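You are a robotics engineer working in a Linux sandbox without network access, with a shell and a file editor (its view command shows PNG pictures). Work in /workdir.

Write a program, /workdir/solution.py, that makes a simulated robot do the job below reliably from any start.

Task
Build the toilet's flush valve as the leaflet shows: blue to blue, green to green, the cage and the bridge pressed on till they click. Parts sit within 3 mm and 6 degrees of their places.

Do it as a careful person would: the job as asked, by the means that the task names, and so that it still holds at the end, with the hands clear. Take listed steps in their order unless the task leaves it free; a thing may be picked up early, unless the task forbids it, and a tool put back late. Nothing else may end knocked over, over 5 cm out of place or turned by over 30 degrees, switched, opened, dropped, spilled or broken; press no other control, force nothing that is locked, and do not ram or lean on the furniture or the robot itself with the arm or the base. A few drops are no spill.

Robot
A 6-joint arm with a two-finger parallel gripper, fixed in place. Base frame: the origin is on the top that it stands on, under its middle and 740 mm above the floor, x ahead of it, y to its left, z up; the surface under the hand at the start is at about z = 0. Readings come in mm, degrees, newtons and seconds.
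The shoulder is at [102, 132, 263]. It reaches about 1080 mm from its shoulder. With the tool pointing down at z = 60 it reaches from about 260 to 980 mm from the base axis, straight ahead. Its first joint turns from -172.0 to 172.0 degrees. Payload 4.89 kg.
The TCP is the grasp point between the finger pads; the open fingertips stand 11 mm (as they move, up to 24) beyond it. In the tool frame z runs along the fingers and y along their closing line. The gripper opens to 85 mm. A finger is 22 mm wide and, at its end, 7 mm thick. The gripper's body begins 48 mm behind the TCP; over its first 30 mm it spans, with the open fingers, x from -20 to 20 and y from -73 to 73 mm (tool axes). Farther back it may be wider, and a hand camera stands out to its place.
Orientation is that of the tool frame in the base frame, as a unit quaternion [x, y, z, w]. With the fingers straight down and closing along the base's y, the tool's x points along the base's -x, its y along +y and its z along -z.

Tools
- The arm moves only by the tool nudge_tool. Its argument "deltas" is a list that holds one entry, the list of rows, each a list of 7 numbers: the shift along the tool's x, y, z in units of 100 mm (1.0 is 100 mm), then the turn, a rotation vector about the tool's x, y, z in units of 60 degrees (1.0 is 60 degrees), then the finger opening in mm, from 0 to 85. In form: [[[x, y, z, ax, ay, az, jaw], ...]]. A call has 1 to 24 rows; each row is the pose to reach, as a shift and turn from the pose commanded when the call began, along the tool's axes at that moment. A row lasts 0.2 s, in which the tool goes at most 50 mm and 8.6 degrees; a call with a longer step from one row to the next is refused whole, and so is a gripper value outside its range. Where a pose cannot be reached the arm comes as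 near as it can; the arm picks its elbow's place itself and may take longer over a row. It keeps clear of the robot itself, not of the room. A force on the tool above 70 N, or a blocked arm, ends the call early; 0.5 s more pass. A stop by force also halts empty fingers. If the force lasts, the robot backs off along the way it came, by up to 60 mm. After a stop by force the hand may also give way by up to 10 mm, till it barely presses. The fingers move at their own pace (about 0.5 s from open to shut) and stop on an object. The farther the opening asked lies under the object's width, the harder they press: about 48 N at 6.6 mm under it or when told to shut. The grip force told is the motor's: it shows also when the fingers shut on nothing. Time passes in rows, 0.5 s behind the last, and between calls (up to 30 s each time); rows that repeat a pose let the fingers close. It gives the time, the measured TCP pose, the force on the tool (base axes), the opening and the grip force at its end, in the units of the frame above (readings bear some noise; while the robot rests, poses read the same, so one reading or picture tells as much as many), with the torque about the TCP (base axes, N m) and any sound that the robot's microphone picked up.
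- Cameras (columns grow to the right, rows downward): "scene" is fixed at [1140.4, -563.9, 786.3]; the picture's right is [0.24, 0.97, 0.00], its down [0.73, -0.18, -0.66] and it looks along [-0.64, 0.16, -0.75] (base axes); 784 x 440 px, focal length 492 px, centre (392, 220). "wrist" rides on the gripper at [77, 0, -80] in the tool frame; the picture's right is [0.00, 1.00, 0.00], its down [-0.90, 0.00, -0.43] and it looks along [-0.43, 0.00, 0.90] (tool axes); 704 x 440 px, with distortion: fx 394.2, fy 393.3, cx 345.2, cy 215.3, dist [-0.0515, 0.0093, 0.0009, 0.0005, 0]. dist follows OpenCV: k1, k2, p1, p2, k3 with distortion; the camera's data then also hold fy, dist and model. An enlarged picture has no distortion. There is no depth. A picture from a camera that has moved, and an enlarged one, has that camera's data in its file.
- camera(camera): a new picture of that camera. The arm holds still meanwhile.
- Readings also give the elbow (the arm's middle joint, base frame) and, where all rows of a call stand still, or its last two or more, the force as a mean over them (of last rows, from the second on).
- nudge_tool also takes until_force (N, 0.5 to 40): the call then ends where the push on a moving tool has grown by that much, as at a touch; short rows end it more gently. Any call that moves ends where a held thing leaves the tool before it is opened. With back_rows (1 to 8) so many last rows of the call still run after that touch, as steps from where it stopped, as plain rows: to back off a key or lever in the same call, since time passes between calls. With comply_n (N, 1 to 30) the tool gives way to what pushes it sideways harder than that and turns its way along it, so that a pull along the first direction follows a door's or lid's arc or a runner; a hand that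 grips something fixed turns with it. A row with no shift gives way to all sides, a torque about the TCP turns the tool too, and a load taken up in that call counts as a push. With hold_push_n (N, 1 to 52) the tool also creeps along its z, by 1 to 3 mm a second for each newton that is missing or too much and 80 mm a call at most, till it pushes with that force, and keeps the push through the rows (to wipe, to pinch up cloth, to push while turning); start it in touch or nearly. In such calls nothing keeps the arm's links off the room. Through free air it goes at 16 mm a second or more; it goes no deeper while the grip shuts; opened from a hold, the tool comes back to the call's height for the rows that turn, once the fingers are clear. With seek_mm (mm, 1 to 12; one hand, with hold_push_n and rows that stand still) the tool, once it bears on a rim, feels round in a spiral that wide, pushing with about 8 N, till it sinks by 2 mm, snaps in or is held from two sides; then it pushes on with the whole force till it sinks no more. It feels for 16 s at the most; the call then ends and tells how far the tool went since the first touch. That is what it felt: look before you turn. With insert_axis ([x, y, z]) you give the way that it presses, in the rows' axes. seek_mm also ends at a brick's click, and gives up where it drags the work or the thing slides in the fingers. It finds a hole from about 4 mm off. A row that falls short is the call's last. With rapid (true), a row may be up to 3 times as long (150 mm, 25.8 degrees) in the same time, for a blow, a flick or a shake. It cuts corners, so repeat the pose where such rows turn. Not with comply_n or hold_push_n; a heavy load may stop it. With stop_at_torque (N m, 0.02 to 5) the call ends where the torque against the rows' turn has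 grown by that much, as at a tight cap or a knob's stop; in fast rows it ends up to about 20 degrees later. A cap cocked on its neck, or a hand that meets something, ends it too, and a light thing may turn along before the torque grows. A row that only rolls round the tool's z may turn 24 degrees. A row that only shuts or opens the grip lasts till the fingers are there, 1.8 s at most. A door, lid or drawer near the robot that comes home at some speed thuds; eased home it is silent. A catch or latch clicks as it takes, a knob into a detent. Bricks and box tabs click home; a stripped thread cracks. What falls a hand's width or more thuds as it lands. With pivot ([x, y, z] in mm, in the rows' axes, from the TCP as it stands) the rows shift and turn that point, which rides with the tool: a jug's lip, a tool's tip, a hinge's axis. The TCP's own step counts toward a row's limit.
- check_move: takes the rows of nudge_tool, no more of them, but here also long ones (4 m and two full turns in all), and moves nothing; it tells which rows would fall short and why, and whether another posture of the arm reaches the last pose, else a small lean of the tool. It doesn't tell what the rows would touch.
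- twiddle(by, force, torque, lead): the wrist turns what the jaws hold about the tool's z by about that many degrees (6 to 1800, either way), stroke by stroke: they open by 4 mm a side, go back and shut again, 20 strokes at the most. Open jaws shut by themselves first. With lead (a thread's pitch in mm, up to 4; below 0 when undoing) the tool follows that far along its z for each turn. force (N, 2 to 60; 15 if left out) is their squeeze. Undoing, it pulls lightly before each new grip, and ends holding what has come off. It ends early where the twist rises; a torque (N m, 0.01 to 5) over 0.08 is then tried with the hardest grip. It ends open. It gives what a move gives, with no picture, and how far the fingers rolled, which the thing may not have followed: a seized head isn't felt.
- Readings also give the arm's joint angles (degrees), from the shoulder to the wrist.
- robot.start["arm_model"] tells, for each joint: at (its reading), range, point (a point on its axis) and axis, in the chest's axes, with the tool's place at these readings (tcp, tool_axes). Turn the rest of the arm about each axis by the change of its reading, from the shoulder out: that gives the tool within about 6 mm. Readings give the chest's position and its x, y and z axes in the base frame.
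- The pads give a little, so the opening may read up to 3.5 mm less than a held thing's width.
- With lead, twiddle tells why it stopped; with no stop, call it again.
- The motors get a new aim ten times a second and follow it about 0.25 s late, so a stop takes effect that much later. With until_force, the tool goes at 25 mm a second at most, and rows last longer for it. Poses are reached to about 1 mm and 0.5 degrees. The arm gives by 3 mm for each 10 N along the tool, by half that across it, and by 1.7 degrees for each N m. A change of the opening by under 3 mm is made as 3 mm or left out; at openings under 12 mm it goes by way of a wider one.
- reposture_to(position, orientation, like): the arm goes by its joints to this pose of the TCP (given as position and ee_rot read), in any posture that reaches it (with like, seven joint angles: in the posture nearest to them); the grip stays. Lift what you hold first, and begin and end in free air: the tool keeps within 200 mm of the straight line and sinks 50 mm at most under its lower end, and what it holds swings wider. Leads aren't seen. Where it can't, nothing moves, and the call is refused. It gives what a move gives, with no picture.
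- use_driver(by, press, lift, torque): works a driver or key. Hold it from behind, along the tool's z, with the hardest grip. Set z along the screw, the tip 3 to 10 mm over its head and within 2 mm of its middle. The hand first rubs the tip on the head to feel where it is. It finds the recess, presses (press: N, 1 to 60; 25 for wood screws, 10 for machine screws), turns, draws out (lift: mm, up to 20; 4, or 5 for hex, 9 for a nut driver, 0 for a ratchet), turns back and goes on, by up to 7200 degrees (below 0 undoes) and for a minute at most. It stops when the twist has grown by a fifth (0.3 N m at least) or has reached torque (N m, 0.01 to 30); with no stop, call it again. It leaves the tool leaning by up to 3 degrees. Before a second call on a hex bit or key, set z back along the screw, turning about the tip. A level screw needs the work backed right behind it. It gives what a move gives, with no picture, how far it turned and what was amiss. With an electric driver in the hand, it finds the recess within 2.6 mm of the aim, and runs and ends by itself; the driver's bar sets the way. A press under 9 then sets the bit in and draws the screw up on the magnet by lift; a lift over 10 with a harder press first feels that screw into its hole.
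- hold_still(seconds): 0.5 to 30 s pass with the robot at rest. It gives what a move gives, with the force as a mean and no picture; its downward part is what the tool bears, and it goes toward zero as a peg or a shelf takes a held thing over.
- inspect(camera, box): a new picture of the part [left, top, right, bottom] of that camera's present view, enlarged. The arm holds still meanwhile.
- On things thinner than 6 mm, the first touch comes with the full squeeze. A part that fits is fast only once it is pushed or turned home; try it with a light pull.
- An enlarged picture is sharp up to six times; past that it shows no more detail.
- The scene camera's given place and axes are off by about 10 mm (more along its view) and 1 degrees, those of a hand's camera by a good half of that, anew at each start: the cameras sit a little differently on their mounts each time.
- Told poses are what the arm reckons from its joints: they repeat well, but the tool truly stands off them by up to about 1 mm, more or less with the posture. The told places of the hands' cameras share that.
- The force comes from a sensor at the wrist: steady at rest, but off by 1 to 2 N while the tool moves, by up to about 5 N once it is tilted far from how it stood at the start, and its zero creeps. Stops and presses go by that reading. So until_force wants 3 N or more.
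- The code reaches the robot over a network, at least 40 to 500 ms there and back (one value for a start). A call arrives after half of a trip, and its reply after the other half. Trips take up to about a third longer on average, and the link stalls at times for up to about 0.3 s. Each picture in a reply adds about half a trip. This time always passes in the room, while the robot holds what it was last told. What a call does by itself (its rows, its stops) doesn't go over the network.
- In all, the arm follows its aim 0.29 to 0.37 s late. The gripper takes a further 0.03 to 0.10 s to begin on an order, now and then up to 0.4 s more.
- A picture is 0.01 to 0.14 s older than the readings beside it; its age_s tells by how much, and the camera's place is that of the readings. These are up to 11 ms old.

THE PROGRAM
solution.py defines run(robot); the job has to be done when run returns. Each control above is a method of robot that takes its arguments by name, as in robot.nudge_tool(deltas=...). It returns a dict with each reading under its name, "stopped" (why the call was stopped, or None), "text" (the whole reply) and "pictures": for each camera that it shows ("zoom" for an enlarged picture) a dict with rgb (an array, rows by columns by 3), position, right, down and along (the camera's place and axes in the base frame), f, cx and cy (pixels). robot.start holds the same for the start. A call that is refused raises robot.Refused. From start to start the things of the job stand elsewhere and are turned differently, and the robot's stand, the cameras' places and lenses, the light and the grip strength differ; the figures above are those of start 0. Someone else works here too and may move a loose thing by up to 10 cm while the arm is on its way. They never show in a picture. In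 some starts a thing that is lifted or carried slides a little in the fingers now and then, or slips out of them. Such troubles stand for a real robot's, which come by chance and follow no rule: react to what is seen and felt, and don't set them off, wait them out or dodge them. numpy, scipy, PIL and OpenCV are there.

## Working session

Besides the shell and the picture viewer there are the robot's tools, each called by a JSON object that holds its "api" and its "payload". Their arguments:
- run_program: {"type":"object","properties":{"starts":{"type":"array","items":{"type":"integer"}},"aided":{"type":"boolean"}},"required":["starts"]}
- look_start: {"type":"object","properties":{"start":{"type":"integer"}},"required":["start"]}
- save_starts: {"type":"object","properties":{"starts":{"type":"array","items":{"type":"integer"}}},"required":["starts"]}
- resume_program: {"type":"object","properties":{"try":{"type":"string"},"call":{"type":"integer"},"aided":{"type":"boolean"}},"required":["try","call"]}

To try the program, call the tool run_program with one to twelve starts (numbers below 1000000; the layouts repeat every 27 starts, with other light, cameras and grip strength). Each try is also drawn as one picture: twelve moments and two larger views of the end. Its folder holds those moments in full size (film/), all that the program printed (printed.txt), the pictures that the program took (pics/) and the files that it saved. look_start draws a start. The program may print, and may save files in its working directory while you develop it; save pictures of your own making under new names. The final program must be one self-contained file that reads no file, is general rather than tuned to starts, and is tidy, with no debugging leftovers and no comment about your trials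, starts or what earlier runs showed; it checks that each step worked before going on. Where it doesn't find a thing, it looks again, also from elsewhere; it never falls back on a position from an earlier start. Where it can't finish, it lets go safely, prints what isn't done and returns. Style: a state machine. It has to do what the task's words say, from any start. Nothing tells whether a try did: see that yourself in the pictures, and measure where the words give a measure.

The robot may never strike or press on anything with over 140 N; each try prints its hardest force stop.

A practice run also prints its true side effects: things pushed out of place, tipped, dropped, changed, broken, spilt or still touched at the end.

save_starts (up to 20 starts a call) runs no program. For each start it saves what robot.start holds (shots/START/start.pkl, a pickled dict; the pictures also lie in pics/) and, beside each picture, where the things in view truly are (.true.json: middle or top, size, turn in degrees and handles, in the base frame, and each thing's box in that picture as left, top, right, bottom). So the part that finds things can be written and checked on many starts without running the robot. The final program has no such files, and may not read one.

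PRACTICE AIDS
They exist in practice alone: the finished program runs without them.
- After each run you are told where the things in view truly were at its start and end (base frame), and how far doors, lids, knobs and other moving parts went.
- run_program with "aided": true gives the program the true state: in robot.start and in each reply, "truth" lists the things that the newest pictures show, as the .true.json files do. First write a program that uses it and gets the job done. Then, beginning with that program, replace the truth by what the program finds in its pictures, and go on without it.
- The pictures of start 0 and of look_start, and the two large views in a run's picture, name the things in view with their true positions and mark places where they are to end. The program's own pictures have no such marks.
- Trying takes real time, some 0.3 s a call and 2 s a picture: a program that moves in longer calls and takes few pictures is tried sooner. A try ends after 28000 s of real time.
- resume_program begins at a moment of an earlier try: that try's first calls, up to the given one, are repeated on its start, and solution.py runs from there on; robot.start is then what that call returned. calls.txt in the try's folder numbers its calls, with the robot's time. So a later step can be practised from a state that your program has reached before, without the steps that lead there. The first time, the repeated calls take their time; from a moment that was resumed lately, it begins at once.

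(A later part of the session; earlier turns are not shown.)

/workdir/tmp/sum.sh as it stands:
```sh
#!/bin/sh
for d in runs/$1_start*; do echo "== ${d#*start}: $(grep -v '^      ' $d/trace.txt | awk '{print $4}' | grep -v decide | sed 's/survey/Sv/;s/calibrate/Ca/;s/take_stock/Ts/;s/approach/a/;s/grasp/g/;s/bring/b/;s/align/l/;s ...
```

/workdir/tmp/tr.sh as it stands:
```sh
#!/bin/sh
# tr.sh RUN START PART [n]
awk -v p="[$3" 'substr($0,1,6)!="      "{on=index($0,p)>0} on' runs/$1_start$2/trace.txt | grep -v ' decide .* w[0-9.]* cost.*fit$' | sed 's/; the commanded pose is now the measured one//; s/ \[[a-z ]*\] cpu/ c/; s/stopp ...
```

{"api": "run_program", "payload": {"starts": [5,9,12,14,15,17,18,19,40,34,28,43], "aided": true}}

```text
start 5: the program ran to its end; ended at 139 s after 51 calls; force stops 0; side effects: none; picture: runs/017_start5/film.png
truly, at the start (base frame, mm): flush valve base middle [329.0, -560.0, 63.0], turned 15.0 degrees; valve seal middle [269.0, -382.0, 9.0], turned -86.0 degrees; overflow tube middle [282.0, -298.0, 42.0], turned 158.0 degrees; blue float middle [248.0, -832.0, 18.0], turned -89.0 degrees; green float middle [246.0, -752.0, 18.0], turned -89.0 degrees; large flush button middle [303.0, -754.0, 22.0], turned -91.0 degrees; small flush button middle [340.0, -724.0, 22.0], turned -88.0 degrees; valve cage middle [373.0, -335.0, 33.0], turned 15.0 degrees; button bridge middle [405.0, -870.0, 31.0], turned -104.0 degrees; flush valve leaflet middle [570.0, -550.0, 133.0], turned -90.0 degrees; valve body tray middle [316.0, -333.0, 9.0], turned -86.0 degrees
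truly, at the end (base frame, mm): flush valve base middle [329.0, -560.0, 63.0], turned 15.0 degrees; valve seal middle [269.0, -382.0, 9.0], turned -86.0 degrees; overflow tube middle [282.0, -298.0, 42.0], turned 158.0 degrees; blue float middle [248.0, -832.0, 18.0], turned -89.0 degrees; green float middle [246.0, -752.0, 18.0], turned -89.0 degrees; large flush button middle [303.0, -754.0, 22.0], turned -91.0 degrees; small flush button middle [340.0, -724.0, 22.0], turned -88.0 degrees; valve cage middle [373.0, -335.0, 33.0], turned 15.0 degrees; button bridge middle [405.0, -870.0, 31.0], turned -104.0 degrees; valve top tray middle [322.0, -790.0, 11.0], turned -89.0 degrees; flush valve leaflet middle [570.0, -550.0, 133.0], turned -90.0 degrees; tap grease tub middle [480.0, -1110.0, 20.0], turned -110.0 degrees
Not done: the seal is not fitted; the overflow tube is not fitted; the cage is not fitted; the blue float is not fitted; the green float is not fitted; the bridge is not fitted; the blue button is not fitted; the green button is not fitted

start 9: the program ran to its end; ended at 165 s after 53 calls; force stops 0; side effects: none; picture: runs/017_start9/film.png
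truly, at the start (base frame, mm): flush valve base middle [334.0, -546.0, 63.0], turned 147.0 degrees; valve seal middle [256.0, -306.0, 9.0], turned -61.0 degrees; overflow tube middle [350.0, -267.0, 42.0], turned -142.0 degrees; blue float middle [361.0, -782.0, 18.0], turned -179.0 degrees; green float middle [389.0, -855.0, 18.0], turned 138.0 degrees; large flush button middle [247.0, -749.0, 22.0], turned -15.0 degrees; small flush button middle [271.0, -802.0, 22.0], turned -108.0 degrees; valve cage middle [363.0, -368.0, 33.0], turned -38.0 degrees; button bridge middle [319.0, -698.0, 22.0], turned 0.0 degrees; valve body tray middle [325.0, -315.0, 9.0], turned -90.0 degrees
truly, at the end (base frame, mm): flush valve base middle [334.0, -546.0, 63.0], turned 147.0 degrees; valve seal middle [256.0, -306.0, 9.0], turned -61.0 degrees; overflow tube middle [350.0, -267.0, 42.0], turned -142.0 degrees; blue float middle [361.0, -782.0, 18.0], turned -179.0 degrees; green float middle [389.0, -855.0, 18.0], turned 138.0 degrees; large flush button middle [247.0, -749.0, 22.0], turned -15.0 degrees; small flush button middle [271.0, -802.0, 22.0], turned -108.0 degrees; valve cage middle [363.0, -368.0, 33.0], turned -38.0 degrees; button bridge middle [319.0, -698.0, 22.0], turned 0.0 degrees; valve top tray middle [325.0, -785.0, 11.0], turned -90.0 degrees; flush valve leaflet middle [578.0, -436.0, 133.0], turned -91.0 degrees; tap grease tub middle [480.0, -1110.0, 20.0], turned -110.0 degrees
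Not done: the seal is not fitted; the overflow tube is not fitted; the cage is not fitted; the blue float is not fitted; the green float is not fitted; the bridge is not fitted; the blue button is not fitted; the green button is not fitted

start 12: the program ran to its end; ended at 143 s after 51 calls; force stops 0; side effects: none; picture: runs/017_start12/film.png
truly, at the start (base frame, mm): flush valve base middle [320.0, -551.0, 63.0], turned -152.0 degrees; valve seal middle [284.0, -270.0, 9.0], turned 86.0 degrees; overflow tube middle [389.0, -276.0, 43.0], turned -94.0 degrees; blue float middle [250.0, -825.0, 18.0], turned -90.0 degrees; green float middle [250.0, -745.0, 18.0], turned -90.0 degrees; large flush button middle [348.0, -743.0, 22.0], turned -93.0 degrees; small flush button middle [377.0, -809.0, 22.0], turned -66.0 degrees; valve cage middle [335.0, -366.0, 33.0], turned -50.0 degrees; button bridge middle [326.0, -921.0, 27.0], turned 14.0 degrees; valve body tray middle [317.0, -317.0, 9.0], turned -94.0 degrees; flush valve leaflet middle [586.0, -556.0, 133.0], turned -90.0 degrees
truly, at the end (base frame, mm): flush valve base middle [320.0, -551.0, 63.0], turned -152.0 degrees; valve seal middle [284.0, -270.0, 9.0], turned 86.0 degrees; overflow tube middle [389.0, -276.0, 43.0], turned -94.0 degrees; blue float middle [250.0, -825.0, 18.0], turned -90.0 degrees; green float middle [250.0, -745.0, 18.0], turned -90.0 degrees; large flush button middle [348.0, -743.0, 22.0], turned -93.0 degrees; small flush button middle [377.0, -809.0, 22.0], turned -66.0 degrees; valve cage middle [335.0, -366.0, 33.0], turned -50.0 degrees; button bridge middle [326.0, -921.0, 27.0], turned 14.0 degrees; valve top tray middle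 [325.0, -785.0, 11.0], turned -90.0 degrees; flush valve leaflet middle [586.0, -556.0, 133.0], turned -90.0 degrees
Not done: the seal is not fitted; the overflow tube is not fitted; the cage is not fitted; the blue float is not fitted; the green float is not fitted; the bridge is not fitted; the blue button is not fitted; the green button is not fitted

start 14: the program ran to its end; ended at 161 s after 54 calls; force stops 0; side effects: none; picture: runs/017_start14/film.png
truly, at the start (base frame, mm): flush valve base middle [241.0, -554.0, 63.0], turned 37.0 degrees; valve seal middle [303.0, -253.0, 9.0], turned -7.0 degrees; overflow tube middle [379.0, -266.0, 43.0], turned -90.0 degrees; blue float middle [247.0, -775.0, 18.0], turned 96.0 degrees; green float middle [331.0, -741.0, 18.0], turned -89.0 degrees; large flush button middle [307.0, -846.0, 26.0], turned -89.0 degrees; small flush button middle [264.0, -720.0, 22.0], turned -114.0 degrees; valve cage middle [332.0, -373.0, 33.0], turned 102.0 degrees; button bridge middle [180.0, -845.0, 32.0], turned 167.0 degrees; flush valve leaflet middle [576.0, -452.0, 133.0], turned -93.0 degrees; thread tape reel middle [462.0, 7.0, 23.0], turned -90.0 degrees; thread tape reel middle [460.0, 10.0, 8.0], turned -90.0 degrees; valve body tray middle [309.0, -311.0, 9.0], turned -90.0 degrees
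truly, at the end (base frame, mm): flush valve base middle [241.0, -554.0, 63.0], turned 37.0 degrees; valve seal middle [303.0, -253.0, 9.0], turned -7.0 degrees; overflow tube middle [379.0, -266.0, 43.0], turned -90.0 degrees; blue float middle [247.0, -775.0, 18.0], turned 96.0 degrees; green float middle [331.0, -741.0, 18.0], turned -89.0 degrees; large flush button middle [307.0, -846.0, 26.0], turned -89.0 degrees; small flush button middle [264.0, -720.0, 22.0], turned -114.0 degrees; valve cage middle [332.0, -373.0, 33.0], turned 102.0 degrees; button bridge middle [180.0, -845.0, 32.0], turned 167.0 degrees; valve body tray middle [309.0, -311.0, 9.0], turned -90.0 degrees; flush valve leaflet middle [576.0, -452.0, 133.0], turned -93.0 degrees; thread tape reel middle [462.0, 7.0, 23.0], turned -90.0 degrees; thread tape reel middle [460.0, 10.0, 8.0], turned -90.0 degrees
Not done: the seal is not fitted; the overflow tube is not fitted; the cage is not fitted; the blue float is not fitted; the green float is not fitted; the bridge is not fitted; the blue button is not fitted; the green button is not fitted

start 15: the program ran to its end; ended at 143 s after 52 calls; force stops 0; side effects: none; picture: runs/017_start15/film.png
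truly, at the start (base frame, mm): flush valve base middle [234.0, -552.0, 63.0], turned 122.0 degrees; valve seal middle [201.0, -359.0, 9.0], turned -90.0 degrees; overflow tube middle [211.0, -275.0, 42.0], turned -104.0 degrees; blue float middle [275.0, -729.0, 18.0], turned 129.0 degrees; green float middle [198.0, -780.0, 18.0], turned 65.0 degrees; large flush button middle [255.0, -854.0, 26.0], turned -88.0 degrees; small flush button middle [211.0, -730.0, 22.0], turned -28.0 degrees; valve cage middle [280.0, -353.0, 33.0], turned 133.0 degrees; button bridge middle [312.0, -903.0, 32.0], turned 89.0 degrees; valve top tray middle [259.0, -794.0, 11.0], turned -88.0 degrees; flush valve leaflet middle [524.0, -537.0, 133.0], turned -93.0 degrees; valve body tray middle [251.0, -315.0, 9.0], turned -90.0 degrees
truly, at the end (base frame, mm): flush valve base middle [234.0, -552.0, 63.0], turned 122.0 degrees; valve seal middle [201.0, -359.0, 9.0], turned -90.0 degrees; overflow tube middle [211.0, -275.0, 42.0], turned -104.0 degrees; blue float middle [275.0, -729.0, 18.0], turned 129.0 degrees; green float middle [198.0, -780.0, 18.0], turned 65.0 degrees; large flush button middle [255.0, -854.0, 26.0], turned -88.0 degrees; small flush button middle [211.0, -730.0, 22.0], turned -28.0 degrees; valve cage middle [280.0, -353.0, 33.0], turned 133.0 degrees; button bridge middle [312.0, -903.0, 32.0], turned 89.0 degrees; valve top tray middle [259.0, -794.0, 11.0], turned -88.0 degrees; flush valve leaflet middle [524.0, -537.0, 133.0], turned -93.0 degrees
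Not done: the seal is not fitted; the overflow tube is not fitted; the cage is not fitted; the blue float is not fitted; the green float is not fitted; the bridge is not fitted; the blue button is not fitted; the green button is not fitted

start 17: the program ran to its end; ended at 149 s after 50 calls; force stops 0; side effects: none; picture: runs/017_start17/film.png
truly, at the start (base frame, mm): flush valve base middle [265.0, -535.0, 63.0], turned 17.0 degrees; valve seal middle [271.0, -273.0, 9.0], turned 107.0 degrees; overflow tube middle [395.0, -270.0, 43.0], turned -90.0 degrees; blue float middle [250.0, -825.0, 18.0], turned -90.0 degrees; green float middle [250.0, -745.0, 18.0], turned -90.0 degrees; large flush button middle [310.0, -760.0, 22.0], turned 89.0 degrees; small flush button middle [356.0, -783.0, 22.0], turned -89.0 degrees; valve cage middle [346.0, -380.0, 33.0], turned -63.0 degrees; button bridge middle [376.0, -693.0, 29.0], turned 19.0 degrees; valve top tray middle [325.0, -785.0, 11.0], turned -90.0 degrees; flush valve leaflet middle [580.0, -659.0, 133.0], turned -89.0 degrees; valve body tray middle [325.0, -315.0, 9.0], turned -90.0 degrees
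truly, at the end (base frame, mm): flush valve base middle [265.0, -535.0, 63.0], turned 17.0 degrees; valve seal middle [271.0, -273.0, 9.0], turned 107.0 degrees; overflow tube middle [395.0, -270.0, 43.0], turned -90.0 degrees; blue float middle [250.0, -825.0, 18.0], turned -90.0 degrees; green float middle [250.0, -745.0, 18.0], turned -90.0 degrees; large flush button middle [310.0, -760.0, 22.0], turned 89.0 degrees; small flush button middle [356.0, -783.0, 22.0], turned -89.0 degrees; valve cage middle [346.0, -380.0, 33.0], turned -63.0 degrees; button bridge middle [376.0, -693.0, 29.0], turned 19.0 degrees; valve top tray middle [325.0, -785.0, 11.0], turned -90.0 degrees; flush valve leaflet middle [580.0, -659.0, 133.0], turned -89.0 degrees
Not done: the seal is not fitted; the overflow tube is not fitted; the cage is not fitted; the blue float is not fitted; the green float is not fitted; the bridge is not fitted; the blue button is not fitted; the green button is not fitted

start 18: the program ran to its end; ended at 193 s after 73 calls; force stops 0; side effects: none; picture: runs/017_start18/film.png
truly, at the start (base frame, mm): flush valve base middle [236.0, -545.0, 63.0], turned -92.0 degrees; valve seal middle [278.0, -267.0, 9.0], turned 88.0 degrees; overflow tube middle [387.0, -266.0, 42.0], turned -63.0 degrees; blue float middle [250.0, -825.0, 18.0], turned -90.0 degrees; green float middle [250.0, -745.0, 18.0], turned -90.0 degrees; large flush button middle [392.0, -847.0, 22.0], turned 80.0 degrees; small flush button middle [292.0, -717.0, 22.0], turned 178.0 degrees; valve cage middle [277.0, -197.0, 32.0], turned 170.0 degrees; button bridge middle [414.0, -641.0, 28.0], turned 80.0 degrees; valve body tray middle [308.0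, -263.0, 9.0], turned -98.0 degrees; flush valve leaflet middle [575.0, -564.0, 133.0], turned -90.0 degrees; thread tape reel middle [462.0, 7.0, 23.0], turned -90.0 degrees; thread tape reel middle [460.0, 10.0, 8.0], turned -90.0 degrees
truly, at the end (base frame, mm): flush valve base middle [236.0, -545.0, 63.0], turned -92.0 degrees; valve seal middle [237.0, -545.0, 35.0], turned 97.0 degrees; overflow tube middle [387.0, -266.0, 42.0], turned -63.0 degrees; blue float middle [250.0, -825.0, 18.0], turned -90.0 degrees; green float middle [250.0, -745.0, 18.0], turned -90.0 degrees; large flush button middle [392.0, -847.0, 22.0], turned 80.0 degrees; small flush button middle [292.0, -717.0, 22.0], turned 178.0 degrees; valve cage middle [273.0, -197.0, 33.0], turned 172.0 degrees; button bridge middle [414.0, -641.0, 28.0], turned 80.0 degrees; valve body tray middle [308.0, -263.0, 9.0], turned -98.0 degrees; thread tape reel middle [462.0, 7.0, 23.0], turned -90.0 degrees; thread tape reel middle [460.0, 10.0, 8.0], turned -90.0 degrees; flush valve leaflet middle [575.0, -564.0, 133.0], turned -90.0 degrees
Not done: the seal is not fitted; the overflow tube is not fitted; the cage is not fitted; the blue float is not fitted; the green float is not fitted; the bridge is not fitted; the blue button is not fitted; the green button is not fitted

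start 19: the program ran to its end; ended at 157 s after 52 calls; force stops 0; side effects: none; picture: runs/017_start19/film.png
truly, at the start (base frame, mm): flush valve base middle [302.0, -537.0, 63.0], turned 148.0 degrees; valve seal middle [248.0, -335.0, 9.0], turned 19.0 degrees; overflow tube middle [320.0, -246.0, 43.0], turned -99.0 degrees; blue float middle [325.0, -724.0, 18.0], turned 20.0 degrees; green float middle [247.0, -756.0, 18.0], turned 13.0 degrees; large flush button middle [297.0, -835.0, 26.0], turned -95.0 degrees; small flush button middle [351.0, -838.0, 22.0], turned -144.0 degrees; valve cage middle [239.0, -243.0, 33.0], turned 22.0 degrees; button bridge middle [349.0, -939.0, 18.0], turned 177.0 degrees
truly, at the end (base frame, mm): flush valve base middle [302.0, -537.0, 63.0], turned 148.0 degrees; valve seal middle [248.0, -335.0, 9.0], turned 19.0 degrees; overflow tube middle [320.0, -246.0, 43.0], turned -99.0 degrees; blue float middle [325.0, -724.0, 18.0], turned 20.0 degrees; green float middle [247.0, -756.0, 18.0], turned 13.0 degrees; large flush button middle [297.0, -835.0, 26.0], turned -95.0 degrees; small flush button middle [351.0, -838.0, 22.0], turned -144.0 degrees; valve cage middle [239.0, -243.0, 33.0], turned 22.0 degrees; button bridge middle [349.0, -939.0, 18.0], turned 177.0 degrees; valve top tray middle [307.0, -776.0, 11.0], turned -95.0 degrees; flush valve leaflet middle [578.0, -536.0, 133.0], turned -89.0 degrees; tap grease tub middle [480.0, -1110.0, 20.0], turned -110.0 degrees
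Not done: the seal is not fitted; the overflow tube is not fitted; the cage is not fitted; the blue float is not fitted; the green float is not fitted; the bridge is not fitted; the blue button is not fitted; the green button is not fitted

start 40: the program ran to its end; ended at 136 s after 47 calls; force stops 0; side effects: none; picture: runs/017_start40/film.png
truly, at the start (base frame, mm): flush valve base middle [427.0, -353.0, 63.0], turned 85.0 degrees; valve seal middle [249.0, -306.0, 9.0], turned -82.0 degrees; overflow tube middle [147.0, -337.0, 42.0], turned 136.0 degrees; blue float middle [725.0, -350.0, 18.0], turned 0.0 degrees; green float middle [645.0, -350.0, 18.0], turned 0.0 degrees; large flush button middle [750.0, -194.0, 22.0], turned 163.0 degrees; small flush button middle [642.0, -288.0, 22.0], turned -129.0 degrees; valve cage middle [222.0, -240.0, 47.0], turned 9.0 degrees; button bridge middle [838.0, -213.0, 18.0], turned -82.0 degrees; valve top tray middle [685.0, -275.0, 11.0], turned 0.0 degrees; flush valve leaflet middle [450.0, -30.0, 133.0], turned 0.0 degrees
truly, at the end (base frame, mm): flush valve base middle [427.0, -353.0, 63.0], turned 85.0 degrees; valve seal middle [249.0, -306.0, 9.0], turned -82.0 degrees; overflow tube middle [147.0, -337.0, 42.0], turned 136.0 degrees; blue float middle [725.0, -350.0, 18.0], turned 0.0 degrees; green float middle [645.0, -350.0, 18.0], turned 0.0 degrees; large flush button middle [750.0, -194.0, 22.0], turned 163.0 degrees; small flush button middle [642.0, -288.0, 22.0], turned -129.0 degrees; valve cage middle [222.0, -240.0, 47.0], turned 9.0 degrees; button bridge middle [838.0, -213.0, 18.0], turned -82.0 degrees; valve top tray middle [685.0, -275.0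, 11.0], turned 0.0 degrees; flush valve leaflet middle [450.0, -30.0, 133.0], turned 0.0 degrees
Not done: the seal is not fitted; the overflow tube is not fitted; the cage is not fitted; the blue float is not fitted; the green float is not fitted; the bridge is not fitted; the blue button is not fitted; the green button is not fitted

start 34: the program ran to its end; ended at 158 s after 51 calls; force stops 0; side effects: none; picture: runs/017_start34/film.png
truly, at the start (base frame, mm): flush valve base middle [280.0, -524.0, 63.0], turned 4.0 degrees; valve seal middle [254.0, -373.0, 9.0], turned -86.0 degrees; overflow tube middle [314.0, -257.0, 42.0], turned -57.0 degrees; blue float middle [257.0, -800.0, 18.0], turned 127.0 degrees; green float middle [322.0, -740.0, 18.0], turned -20.0 degrees; large flush button middle [315.0, -837.0, 26.0], turned -91.0 degrees; small flush button middle [390.0, -790.0, 22.0], turned -172.0 degrees; valve cage middle [364.0, -370.0, 47.0], turned -86.0 degrees; button bridge middle [493.0, -821.0, 27.0], turned -160.0 degrees; valve body tray middle [300.0, -325.0, 9.0], turned -86.0 degrees; flush valve leaflet middle [572.0, -534.0, 133.0], turned -90.0 degrees
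truly, at the end (base frame, mm): flush valve base middle [280.0, -524.0, 63.0], turned 4.0 degrees; valve seal middle [254.0, -373.0, 9.0], turned -86.0 degrees; overflow tube middle [314.0, -257.0, 42.0], turned -57.0 degrees; blue float middle [257.0, -800.0, 18.0], turned 127.0 degrees; green float middle [322.0, -740.0, 18.0], turned -20.0 degrees; large flush button middle [315.0, -837.0, 26.0], turned -91.0 degrees; small flush button middle [390.0, -790.0, 22.0], turned -172.0 degrees; valve cage middle [364.0, -370.0, 47.0], turned -86.0 degrees; button bridge middle [493.0, -821.0, 27.0], turned -160.0 degrees; valve top tray middle [321.0, -777.0, 11.0], turned -91.0 degrees; flush valve leaflet middle [572.0, -534.0, 133.0], turned -90.0 degrees
Not done: the seal is not fitted; the overflow tube is not fitted; the cage is not fitted; the blue float is not fitted; the green float is not fitted; the bridge is not fitted; the blue button is not fitted; the green button is not fitted

start 28: the program ran to its end; ended at 174 s after 53 calls; force stops 0; side effects: none; picture: runs/017_start28/film.png
truly, at the start (base frame, mm): flush valve base middle [145.0, -541.0, 63.0], turned -91.0 degrees; valve seal middle [171.0, -359.0, 9.0], turned -90.0 degrees; overflow tube middle [222.0, -257.0, 42.0], turned -151.0 degrees; blue float middle [150.0, -825.0, 18.0], turned -90.0 degrees; green float middle [201.0, -737.0, 18.0], turned -133.0 degrees; large flush button middle [220.0, -845.0, 26.0], turned -90.0 degrees; small flush button middle [297.0, -834.0, 22.0], turned -8.0 degrees; valve cage middle [296.0, -333.0, 33.0], turned 37.0 degrees; button bridge middle [296.0, -697.0, 31.0], turned -100.0 degrees; flush valve leaflet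 middle [477.0, -485.0, 133.0], turned -90.0 degrees; valve body tray middle [221.0, -314.0, 9.0], turned -90.0 degrees; thread tape reel middle [362.0, 7.0, 23.0], turned -90.0 degrees; thread tape reel middle [360.0, 10.0, 8.0], turned -90.0 degrees
truly, at the end (base frame, mm): flush valve base middle [145.0, -541.0, 63.0], turned -91.0 degrees; valve seal middle [171.0, -359.0, 9.0], turned -90.0 degrees; overflow tube middle [222.0, -257.0, 42.0], turned -151.0 degrees; blue float middle [150.0, -825.0, 18.0], turned -90.0 degrees; green float middle [201.0, -737.0, 18.0], turned -133.0 degrees; large flush button middle [220.0, -845.0, 26.0], turned -90.0 degrees; small flush button middle [297.0, -834.0, 22.0], turned -8.0 degrees; valve cage middle [296.0, -333.0, 33.0], turned 37.0 degrees; button bridge middle [296.0, -697.0, 31.0], turned -100.0 degrees; valve top tray middle [225.0, -785.0, 11.0], turned -90.0 degrees; flush valve leaflet middle [477.0, -485.0, 133.0], turned -90.0 degrees
Not done: the seal is not fitted; the overflow tube is not fitted; the cage is not fitted; the blue float is not fitted; the green float is not fitted; the bridge is not fitted; the blue button is not fitted; the green button is not fitted

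start 43: the program ran to its end; ended at 115 s after 43 calls; force stops 0; side effects: none; picture: runs/017_start43/film.png
truly, at the start (base frame, mm): flush valve base middle [235.0, -500.0, 63.0], turned -90.0 degrees; valve seal middle [217.0, -265.0, 9.0], turned 81.0 degrees; overflow tube middle [295.0, -198.0, 42.0], turned 145.0 degrees; blue float middle [200.0, -775.0, 18.0], turned -90.0 degrees; green float middle [209.0, -722.0, 18.0], turned 179.0 degrees; large flush button middle [294.0, -675.0, 22.0], turned 121.0 degrees; small flush button middle [305.0, -759.0, 22.0], turned -124.0 degrees; valve cage middle [355.0, -333.0, 33.0], turned -179.0 degrees; button bridge middle [96.0, -616.0, 19.0], turned -90.0 degrees; flush valve leaflet middle [533.0, -481.0, 133.0], turned -90.0 degrees; valve body tray middle [275.0, -265.0, 9.0], turned -90.0 degrees; valve top tray middle [275.0, -735.0, 11.0], turned -90.0 degrees
truly, at the end (base frame, mm): flush valve base middle [235.0, -500.0, 63.0], turned -90.0 degrees; valve seal middle [217.0, -265.0, 9.0], turned 81.0 degrees; overflow tube middle [295.0, -198.0, 42.0], turned 145.0 degrees; blue float middle [200.0, -775.0, 18.0], turned -90.0 degrees; green float middle [209.0, -722.0, 18.0], turned 179.0 degrees; large flush button middle [294.0, -675.0, 22.0], turned 121.0 degrees; small flush button middle [305.0, -759.0, 22.0], turned -124.0 degrees; valve cage middle [355.0, -333.0, 33.0], turned -179.0 degrees; button bridge middle [96.0, -616.0, 19.0], turned -90.0 degrees; valve top tray middle [275.0, -735.0, 11.0], turned -90.0 degrees; flush valve leaflet middle [533.0, -481.0, 133.0], turned -90.0 degrees
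Not done: the seal is not fitted; the overflow tube is not fitted; the cage is not fitted; the blue float is not fitted; the green float is not fitted; the bridge is not fitted; the blue button is not fitted; the green button is not fitted
```

```bash
cd /workdir; tmp/sum.sh 017; tmp/tr.sh 017 5 seal | head -80
```

```text
== 12: Sv Ca Ts S scan S S S S S scan S S S S S scan S S S S S scan S S S S S give_up finish 
== 14: Sv Ca Ts S scan S S S S S scan S S S S S scan S S S S S scan S S S shove S give_up finish 
      track seal share1.00 LOST
== 15: Sv Ca Ts S scan S S S S S scan S S S S S scan S S S S S scan S S S S S give_up finish 
== 17: Sv Ca Ts S scan S a S S scan S S S S S scan S S S S S scan S S S S S give_up finish 
      track seal share1.00 LOST
== 18: Sv Ca Ts a g b l l i r c c S S scan S S S S S scan S S S S S scan S S S S S scan S S S S S give_up finish 
== 19: Sv Ca Ts S scan S S S S S scan S S S S S scan S S S S S scan S S S S S give_up finish 
== 28: Sv Ca Ts S scan S S S S S scan S S S S S scan S S S S S scan S S S S S give_up finish 
== 34: Sv Ca Ts S scan S S S S S scan S S S S S scan S S S S S scan S S S S S give_up finish 
== 40: Sv Ca Ts S scan S shove S scan S S S S scan S S S S scan S S S S give_up finish 
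      track seal share1.00 LOST
== 43: Sv Ca Ts S scan S S S S scan S S S S scan S S S S scan S S S S give_up finish 
== 5: Sv Ca Ts S scan S S S S S scan S S S S S scan S S S S S scan S S S S S give_up finish 
== 9: Sv Ca Ts S scan S S S S S scan S S S shove S scan S S S a S S scan S S S S S give_up finish 
      track seal share1.00 LOST
      track seal share1.00 LOST
   0.0 #1 v0 survey c4 at [476.1, -370.2, 300.8] w85.3
  15.7 #7 v3 calibrate c4 at [356.7, -574.3, 265.4] w85.3
  25.6 #11 v5 take_stock c20 at [350.4, -356.7, 245.4] w85.3
  25.6 #11 v5 decide c0 at [350.4, -356.7, 245.4] w85.3
  25.6 #11 v5 search c0 at [350.4, -356.7, 245.4] w85.3
  47.8 #13 v6 scan c1 at [466.9, -186.7, 374.4] w85.3
  51.3 #15 v7 search c1 at [524.3, 49.2, 274.0] w85.3
  51.3 #15 v7 decide c0 at [524.3, 49.2, 274.0] w85.3
  56.2 #17 v8 search c1 at [261.1, -391.3, 299.9] w85.3
  56.2 #17 v8 decide c0 at [261.1, -391.3, 299.9] w85.3
  61.2 #19 v9 search c1 at [370.8, -534.6, 330.3] w85.3
  61.2 #19 v9 decide c0 at [370.8, -534.6, 330.3] w85.3
  66.2 #21 v10 search c2 at [296.5, -749.9, 277.8] w85.3
      track bridge share1.00 [-1.1, -0.6, -1.2] mark0.41
  66.2 #21 v10 decide c0 at [296.5, -749.9, 277.8] w85.3
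  66.2 #21 v10 search c0 at [296.5, -749.9, 277.8] w85.3
  71.7 #23 v11 scan c1 at [208.3, -421.8, 373.5] w85.3
  76.7 #25 v12 search c1 at [429.9, 29.7, 273.6] w85.3
  76.7 #25 v12 decide c0 at [429.9, 29.7, 273.6] w85.3
  81.9 #27 v13 search c1 at [260.7, -352.7, 296.6] w85.3
  81.9 #27 v13 decide c0 at [260.7, -352.7, 296.6] w85.3
  87.1 #29 v14 search c1 at [283.2, -563.0, 329.8] w85.3
  87.1 #29 v14 decide c0 at [283.2, -563.0, 329.8] w85.3
  92.0 #31 v15 search c0 at [320.6, -742.2, 277.7] w85.3
  92.0 #31 v15 decide c0 at [320.6, -742.2, 277.7] w85.3
  92.0 #31 v15 search c0 at [320.6, -742.2, 277.7] w85.3
  96.6 #33 v16 scan c1 at [466.6, -186.3, 373.1] w85.3
  99.9 #35 v17 search c1 at [485.0, 26.9, 277.1] w85.3
  99.9 #35 v17 decide c0 at [485.0, 26.9, 277.1] w85.3
 105.0 #37 v18 search c1 at [285.0, -357.6, 295.7] w85.3
 105.0 #37 v18 decide c0 at [285.0, -357.6, 295.7] w85.3
 110.1 #39 v19 search c1 at [288.1, -539.3, 331.3] w85.3
 110.1 #39 v19 decide c0 at [288.1, -539.3, 331.3] w85.3
 115.2 #41 v20 search c0 at [344.6, -746.8, 278.0] w85.3
 115.2 #41 v20 decide c0 at [344.6, -746.8, 278.0] w85.3
 115.2 #41 v20 search c0 at [344.6, -746.8, 278.0] w85.3
 118.7 #43 v21 scan c1 at [208.6, -422.0, 373.3] w85.3
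 123.4 #45 v22 search c1 at [459.5, 4.5, 295.9] w85.3
 123.4 #45 v22 decide c0 at [459.5, 4.5, 295.9] w85.3
 128.6 #47 v23 search c1 at [303.6, -374.7, 294.7] w85.3
```

```bash
cd /workdir; cat dev/src/70_hand.py; diff keep/src016/70_hand.py dev/src/70_hand.py
```

```text
# ---------------------------------------------------------------- moving

def between(start, goal, stride):
    """Poses along the straight way to the goal, a row apart."""
    way = inverse(start) @ goal
    count = int(length_in_rows(way, stride)) + 1
    return [start @ frame(way[:3, 3] * k / count, turn_of(way) * k / count) for k in range(1, count + 1)]


class Hand:
    """The robot's moves, and what it last reported."""

    def __init__(self, robot):
        self.robot, self.opening, self.clicked, self.touched = robot, 85, False, False
        self.note(robot.start)
        self.aim = self.pose  # the pose last commanded, from which the rows count

    def note(self, reply):
        self.clicked |= "snap" in str(reply.get("heard"))
        if "position" in reply:
            self.pose = frame(reply["position"], Rotation.from_quat(reply["ee_rot"]).as_rotvec(degrees=True))
            self.joints = np.delete(reply["joint angles"], 2)
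            self.width, self.gripping = reply["grip_width"], reply["grip_force"] > 2
        return reply

    def picture(self):
        """An undistorted picture of the wrist camera, whose place also tells the tool's pose most exactly."""
        picture = self.note(self.robot.inspect(camera="wrist", box=[0, 0, 704, 440]))["pictures"]["zoom"]
        self.pose = pose_of(picture) @ inverse(CAMERA)
        self.reckon(self.aim)
        return picture

    def scene(self):
        return self.note(self.robot.camera(camera="scene"))["pictures"]["scene"]

    def rows(self, poses, **options):
        """One call through these poses; tells whether it ran to its end."""
        ways = [inverse(self.aim) @ pose for pose in poses]
        rows = [np.r_[way[:3, 3] / 100, turn_of(way) / 60, self.opening].tolist() for way in ways]
        self.touched = bool(self.note(self.robot.nudge_tool(deltas=[rows], **options))["stopped"])
        self.reckon(self.pose if self.touched or "hold_push_n" in options else poses[-1])
        return not self.touched

    def reckon(self, aim):
        """Draws the commanded pose a little toward the measured one, or all the way if the arm fell short."""
        miss = inverse(aim) @ self.pose
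        close = norm(miss[:3, 3]) < 4 and norm(turn_of(miss)) < 2
        self.aim = aim @ frame(0.25 * miss[:3, 3], 0.25 * turn_of(miss)) if close else self.pose

    def follow(self, poses, **options):
        """Goes through the poses; tells whether it came to the last one."""
        while poses:
            lead = between(self.aim, poses[0], STRIDE + 4)[:-1]
            chunk, poses = (lead + poses)[:20], (lead + poses)[20:]
            if not self.rows(chunk + chunk[-1:], **options) or norm(self.pose[:3, 3] - chunk[-1][:3, 3]) > 20:
                return False
        return True

    def rise(self, by, stride=15):
        return self.follow([arm_at(joints)[0] for joints in ascent(self.pose, by, stride)[1:]])

    def grip(self, opening):
        self.opening = opening
        self.rows([self.aim] * 3)

    def push(self, force):
        self.rows([self.aim] * 7, hold_push_n=force)

    def seek(self):
        """Feels round on a rim for the way down."""
        self.rows([self.aim] * 3, hold_push_n=8, seek_mm=4, insert_axis=(-self.pose[2, :3]).tolist())

    def unfold(self):
        """Goes by the joints to a posture high above the table, clear of the robot's own mast."""
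        joints = drawn_in(self.joints[0], self.joints[5])
        pose = arm_at(joints)[0]
        self.note(self.robot.reposture_to(position=pose[:3, 3].tolist(), like=np.insert(joints, 2, 0).tolist(),
                                          orientation=Rotation.from_matrix(pose[:3, :3]).as_quat().tolist()))
        self.aim = self.pose
14c14
<         self.robot, self.opening, self.clicked = robot, 85, False
---
>         self.robot, self.opening, self.clicked, self.touched = robot, 85, False, False
15a16
>         self.aim = self.pose  # the pose last commanded, from which the rows count
28a30
>         self.reckon(self.aim)
36c38
<         ways = [inverse(self.pose) @ pose for pose in poses]
---
>         ways = [inverse(self.aim) @ pose for pose in poses]
38c40,48
<         return not self.note(self.robot.nudge_tool(deltas=[rows], **options))["stopped"]
---
>         self.touched = bool(self.note(self.robot.nudge_tool(deltas=[rows], **options))["stopped"])
>         self.reckon(self.pose if self.touched or "hold_push_n" in options else poses[-1])
>         return not self.touched
> 
>     def reckon(self, aim):
>         """Draws the commanded pose a little toward the measured one, or all the way if the arm fell short."""
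>         miss = inverse(aim) @ self.pose
>         close = norm(miss[:3, 3]) < 4 and norm(turn_of(miss)) < 2
>         self.aim = aim @ frame(0.25 * miss[:3, 3], 0.25 * turn_of(miss)) if close else self.pose
43c53
<             lead = between(self.pose, poses[0], STRIDE + 4)[:-1]
---
>             lead = between(self.aim, poses[0], STRIDE + 4)[:-1]
54c64
<         self.rows([self.pose] * 3)
---
>         self.rows([self.aim] * 3)
57c67
<         self.rows([self.pose] * 7, hold_push_n=force)
---
>         self.rows([self.aim] * 7, hold_push_n=force)
61c71
<         self.rows([self.pose] * 3, hold_push_n=8, seek_mm=4, insert_axis=(-self.pose[2, :3]).tolist())
---
>         self.rows([self.aim] * 3, hold_push_n=8, seek_mm=4, insert_axis=(-self.pose[2, :3]).tolist())
68a79
>         self.aim = self.pose
```

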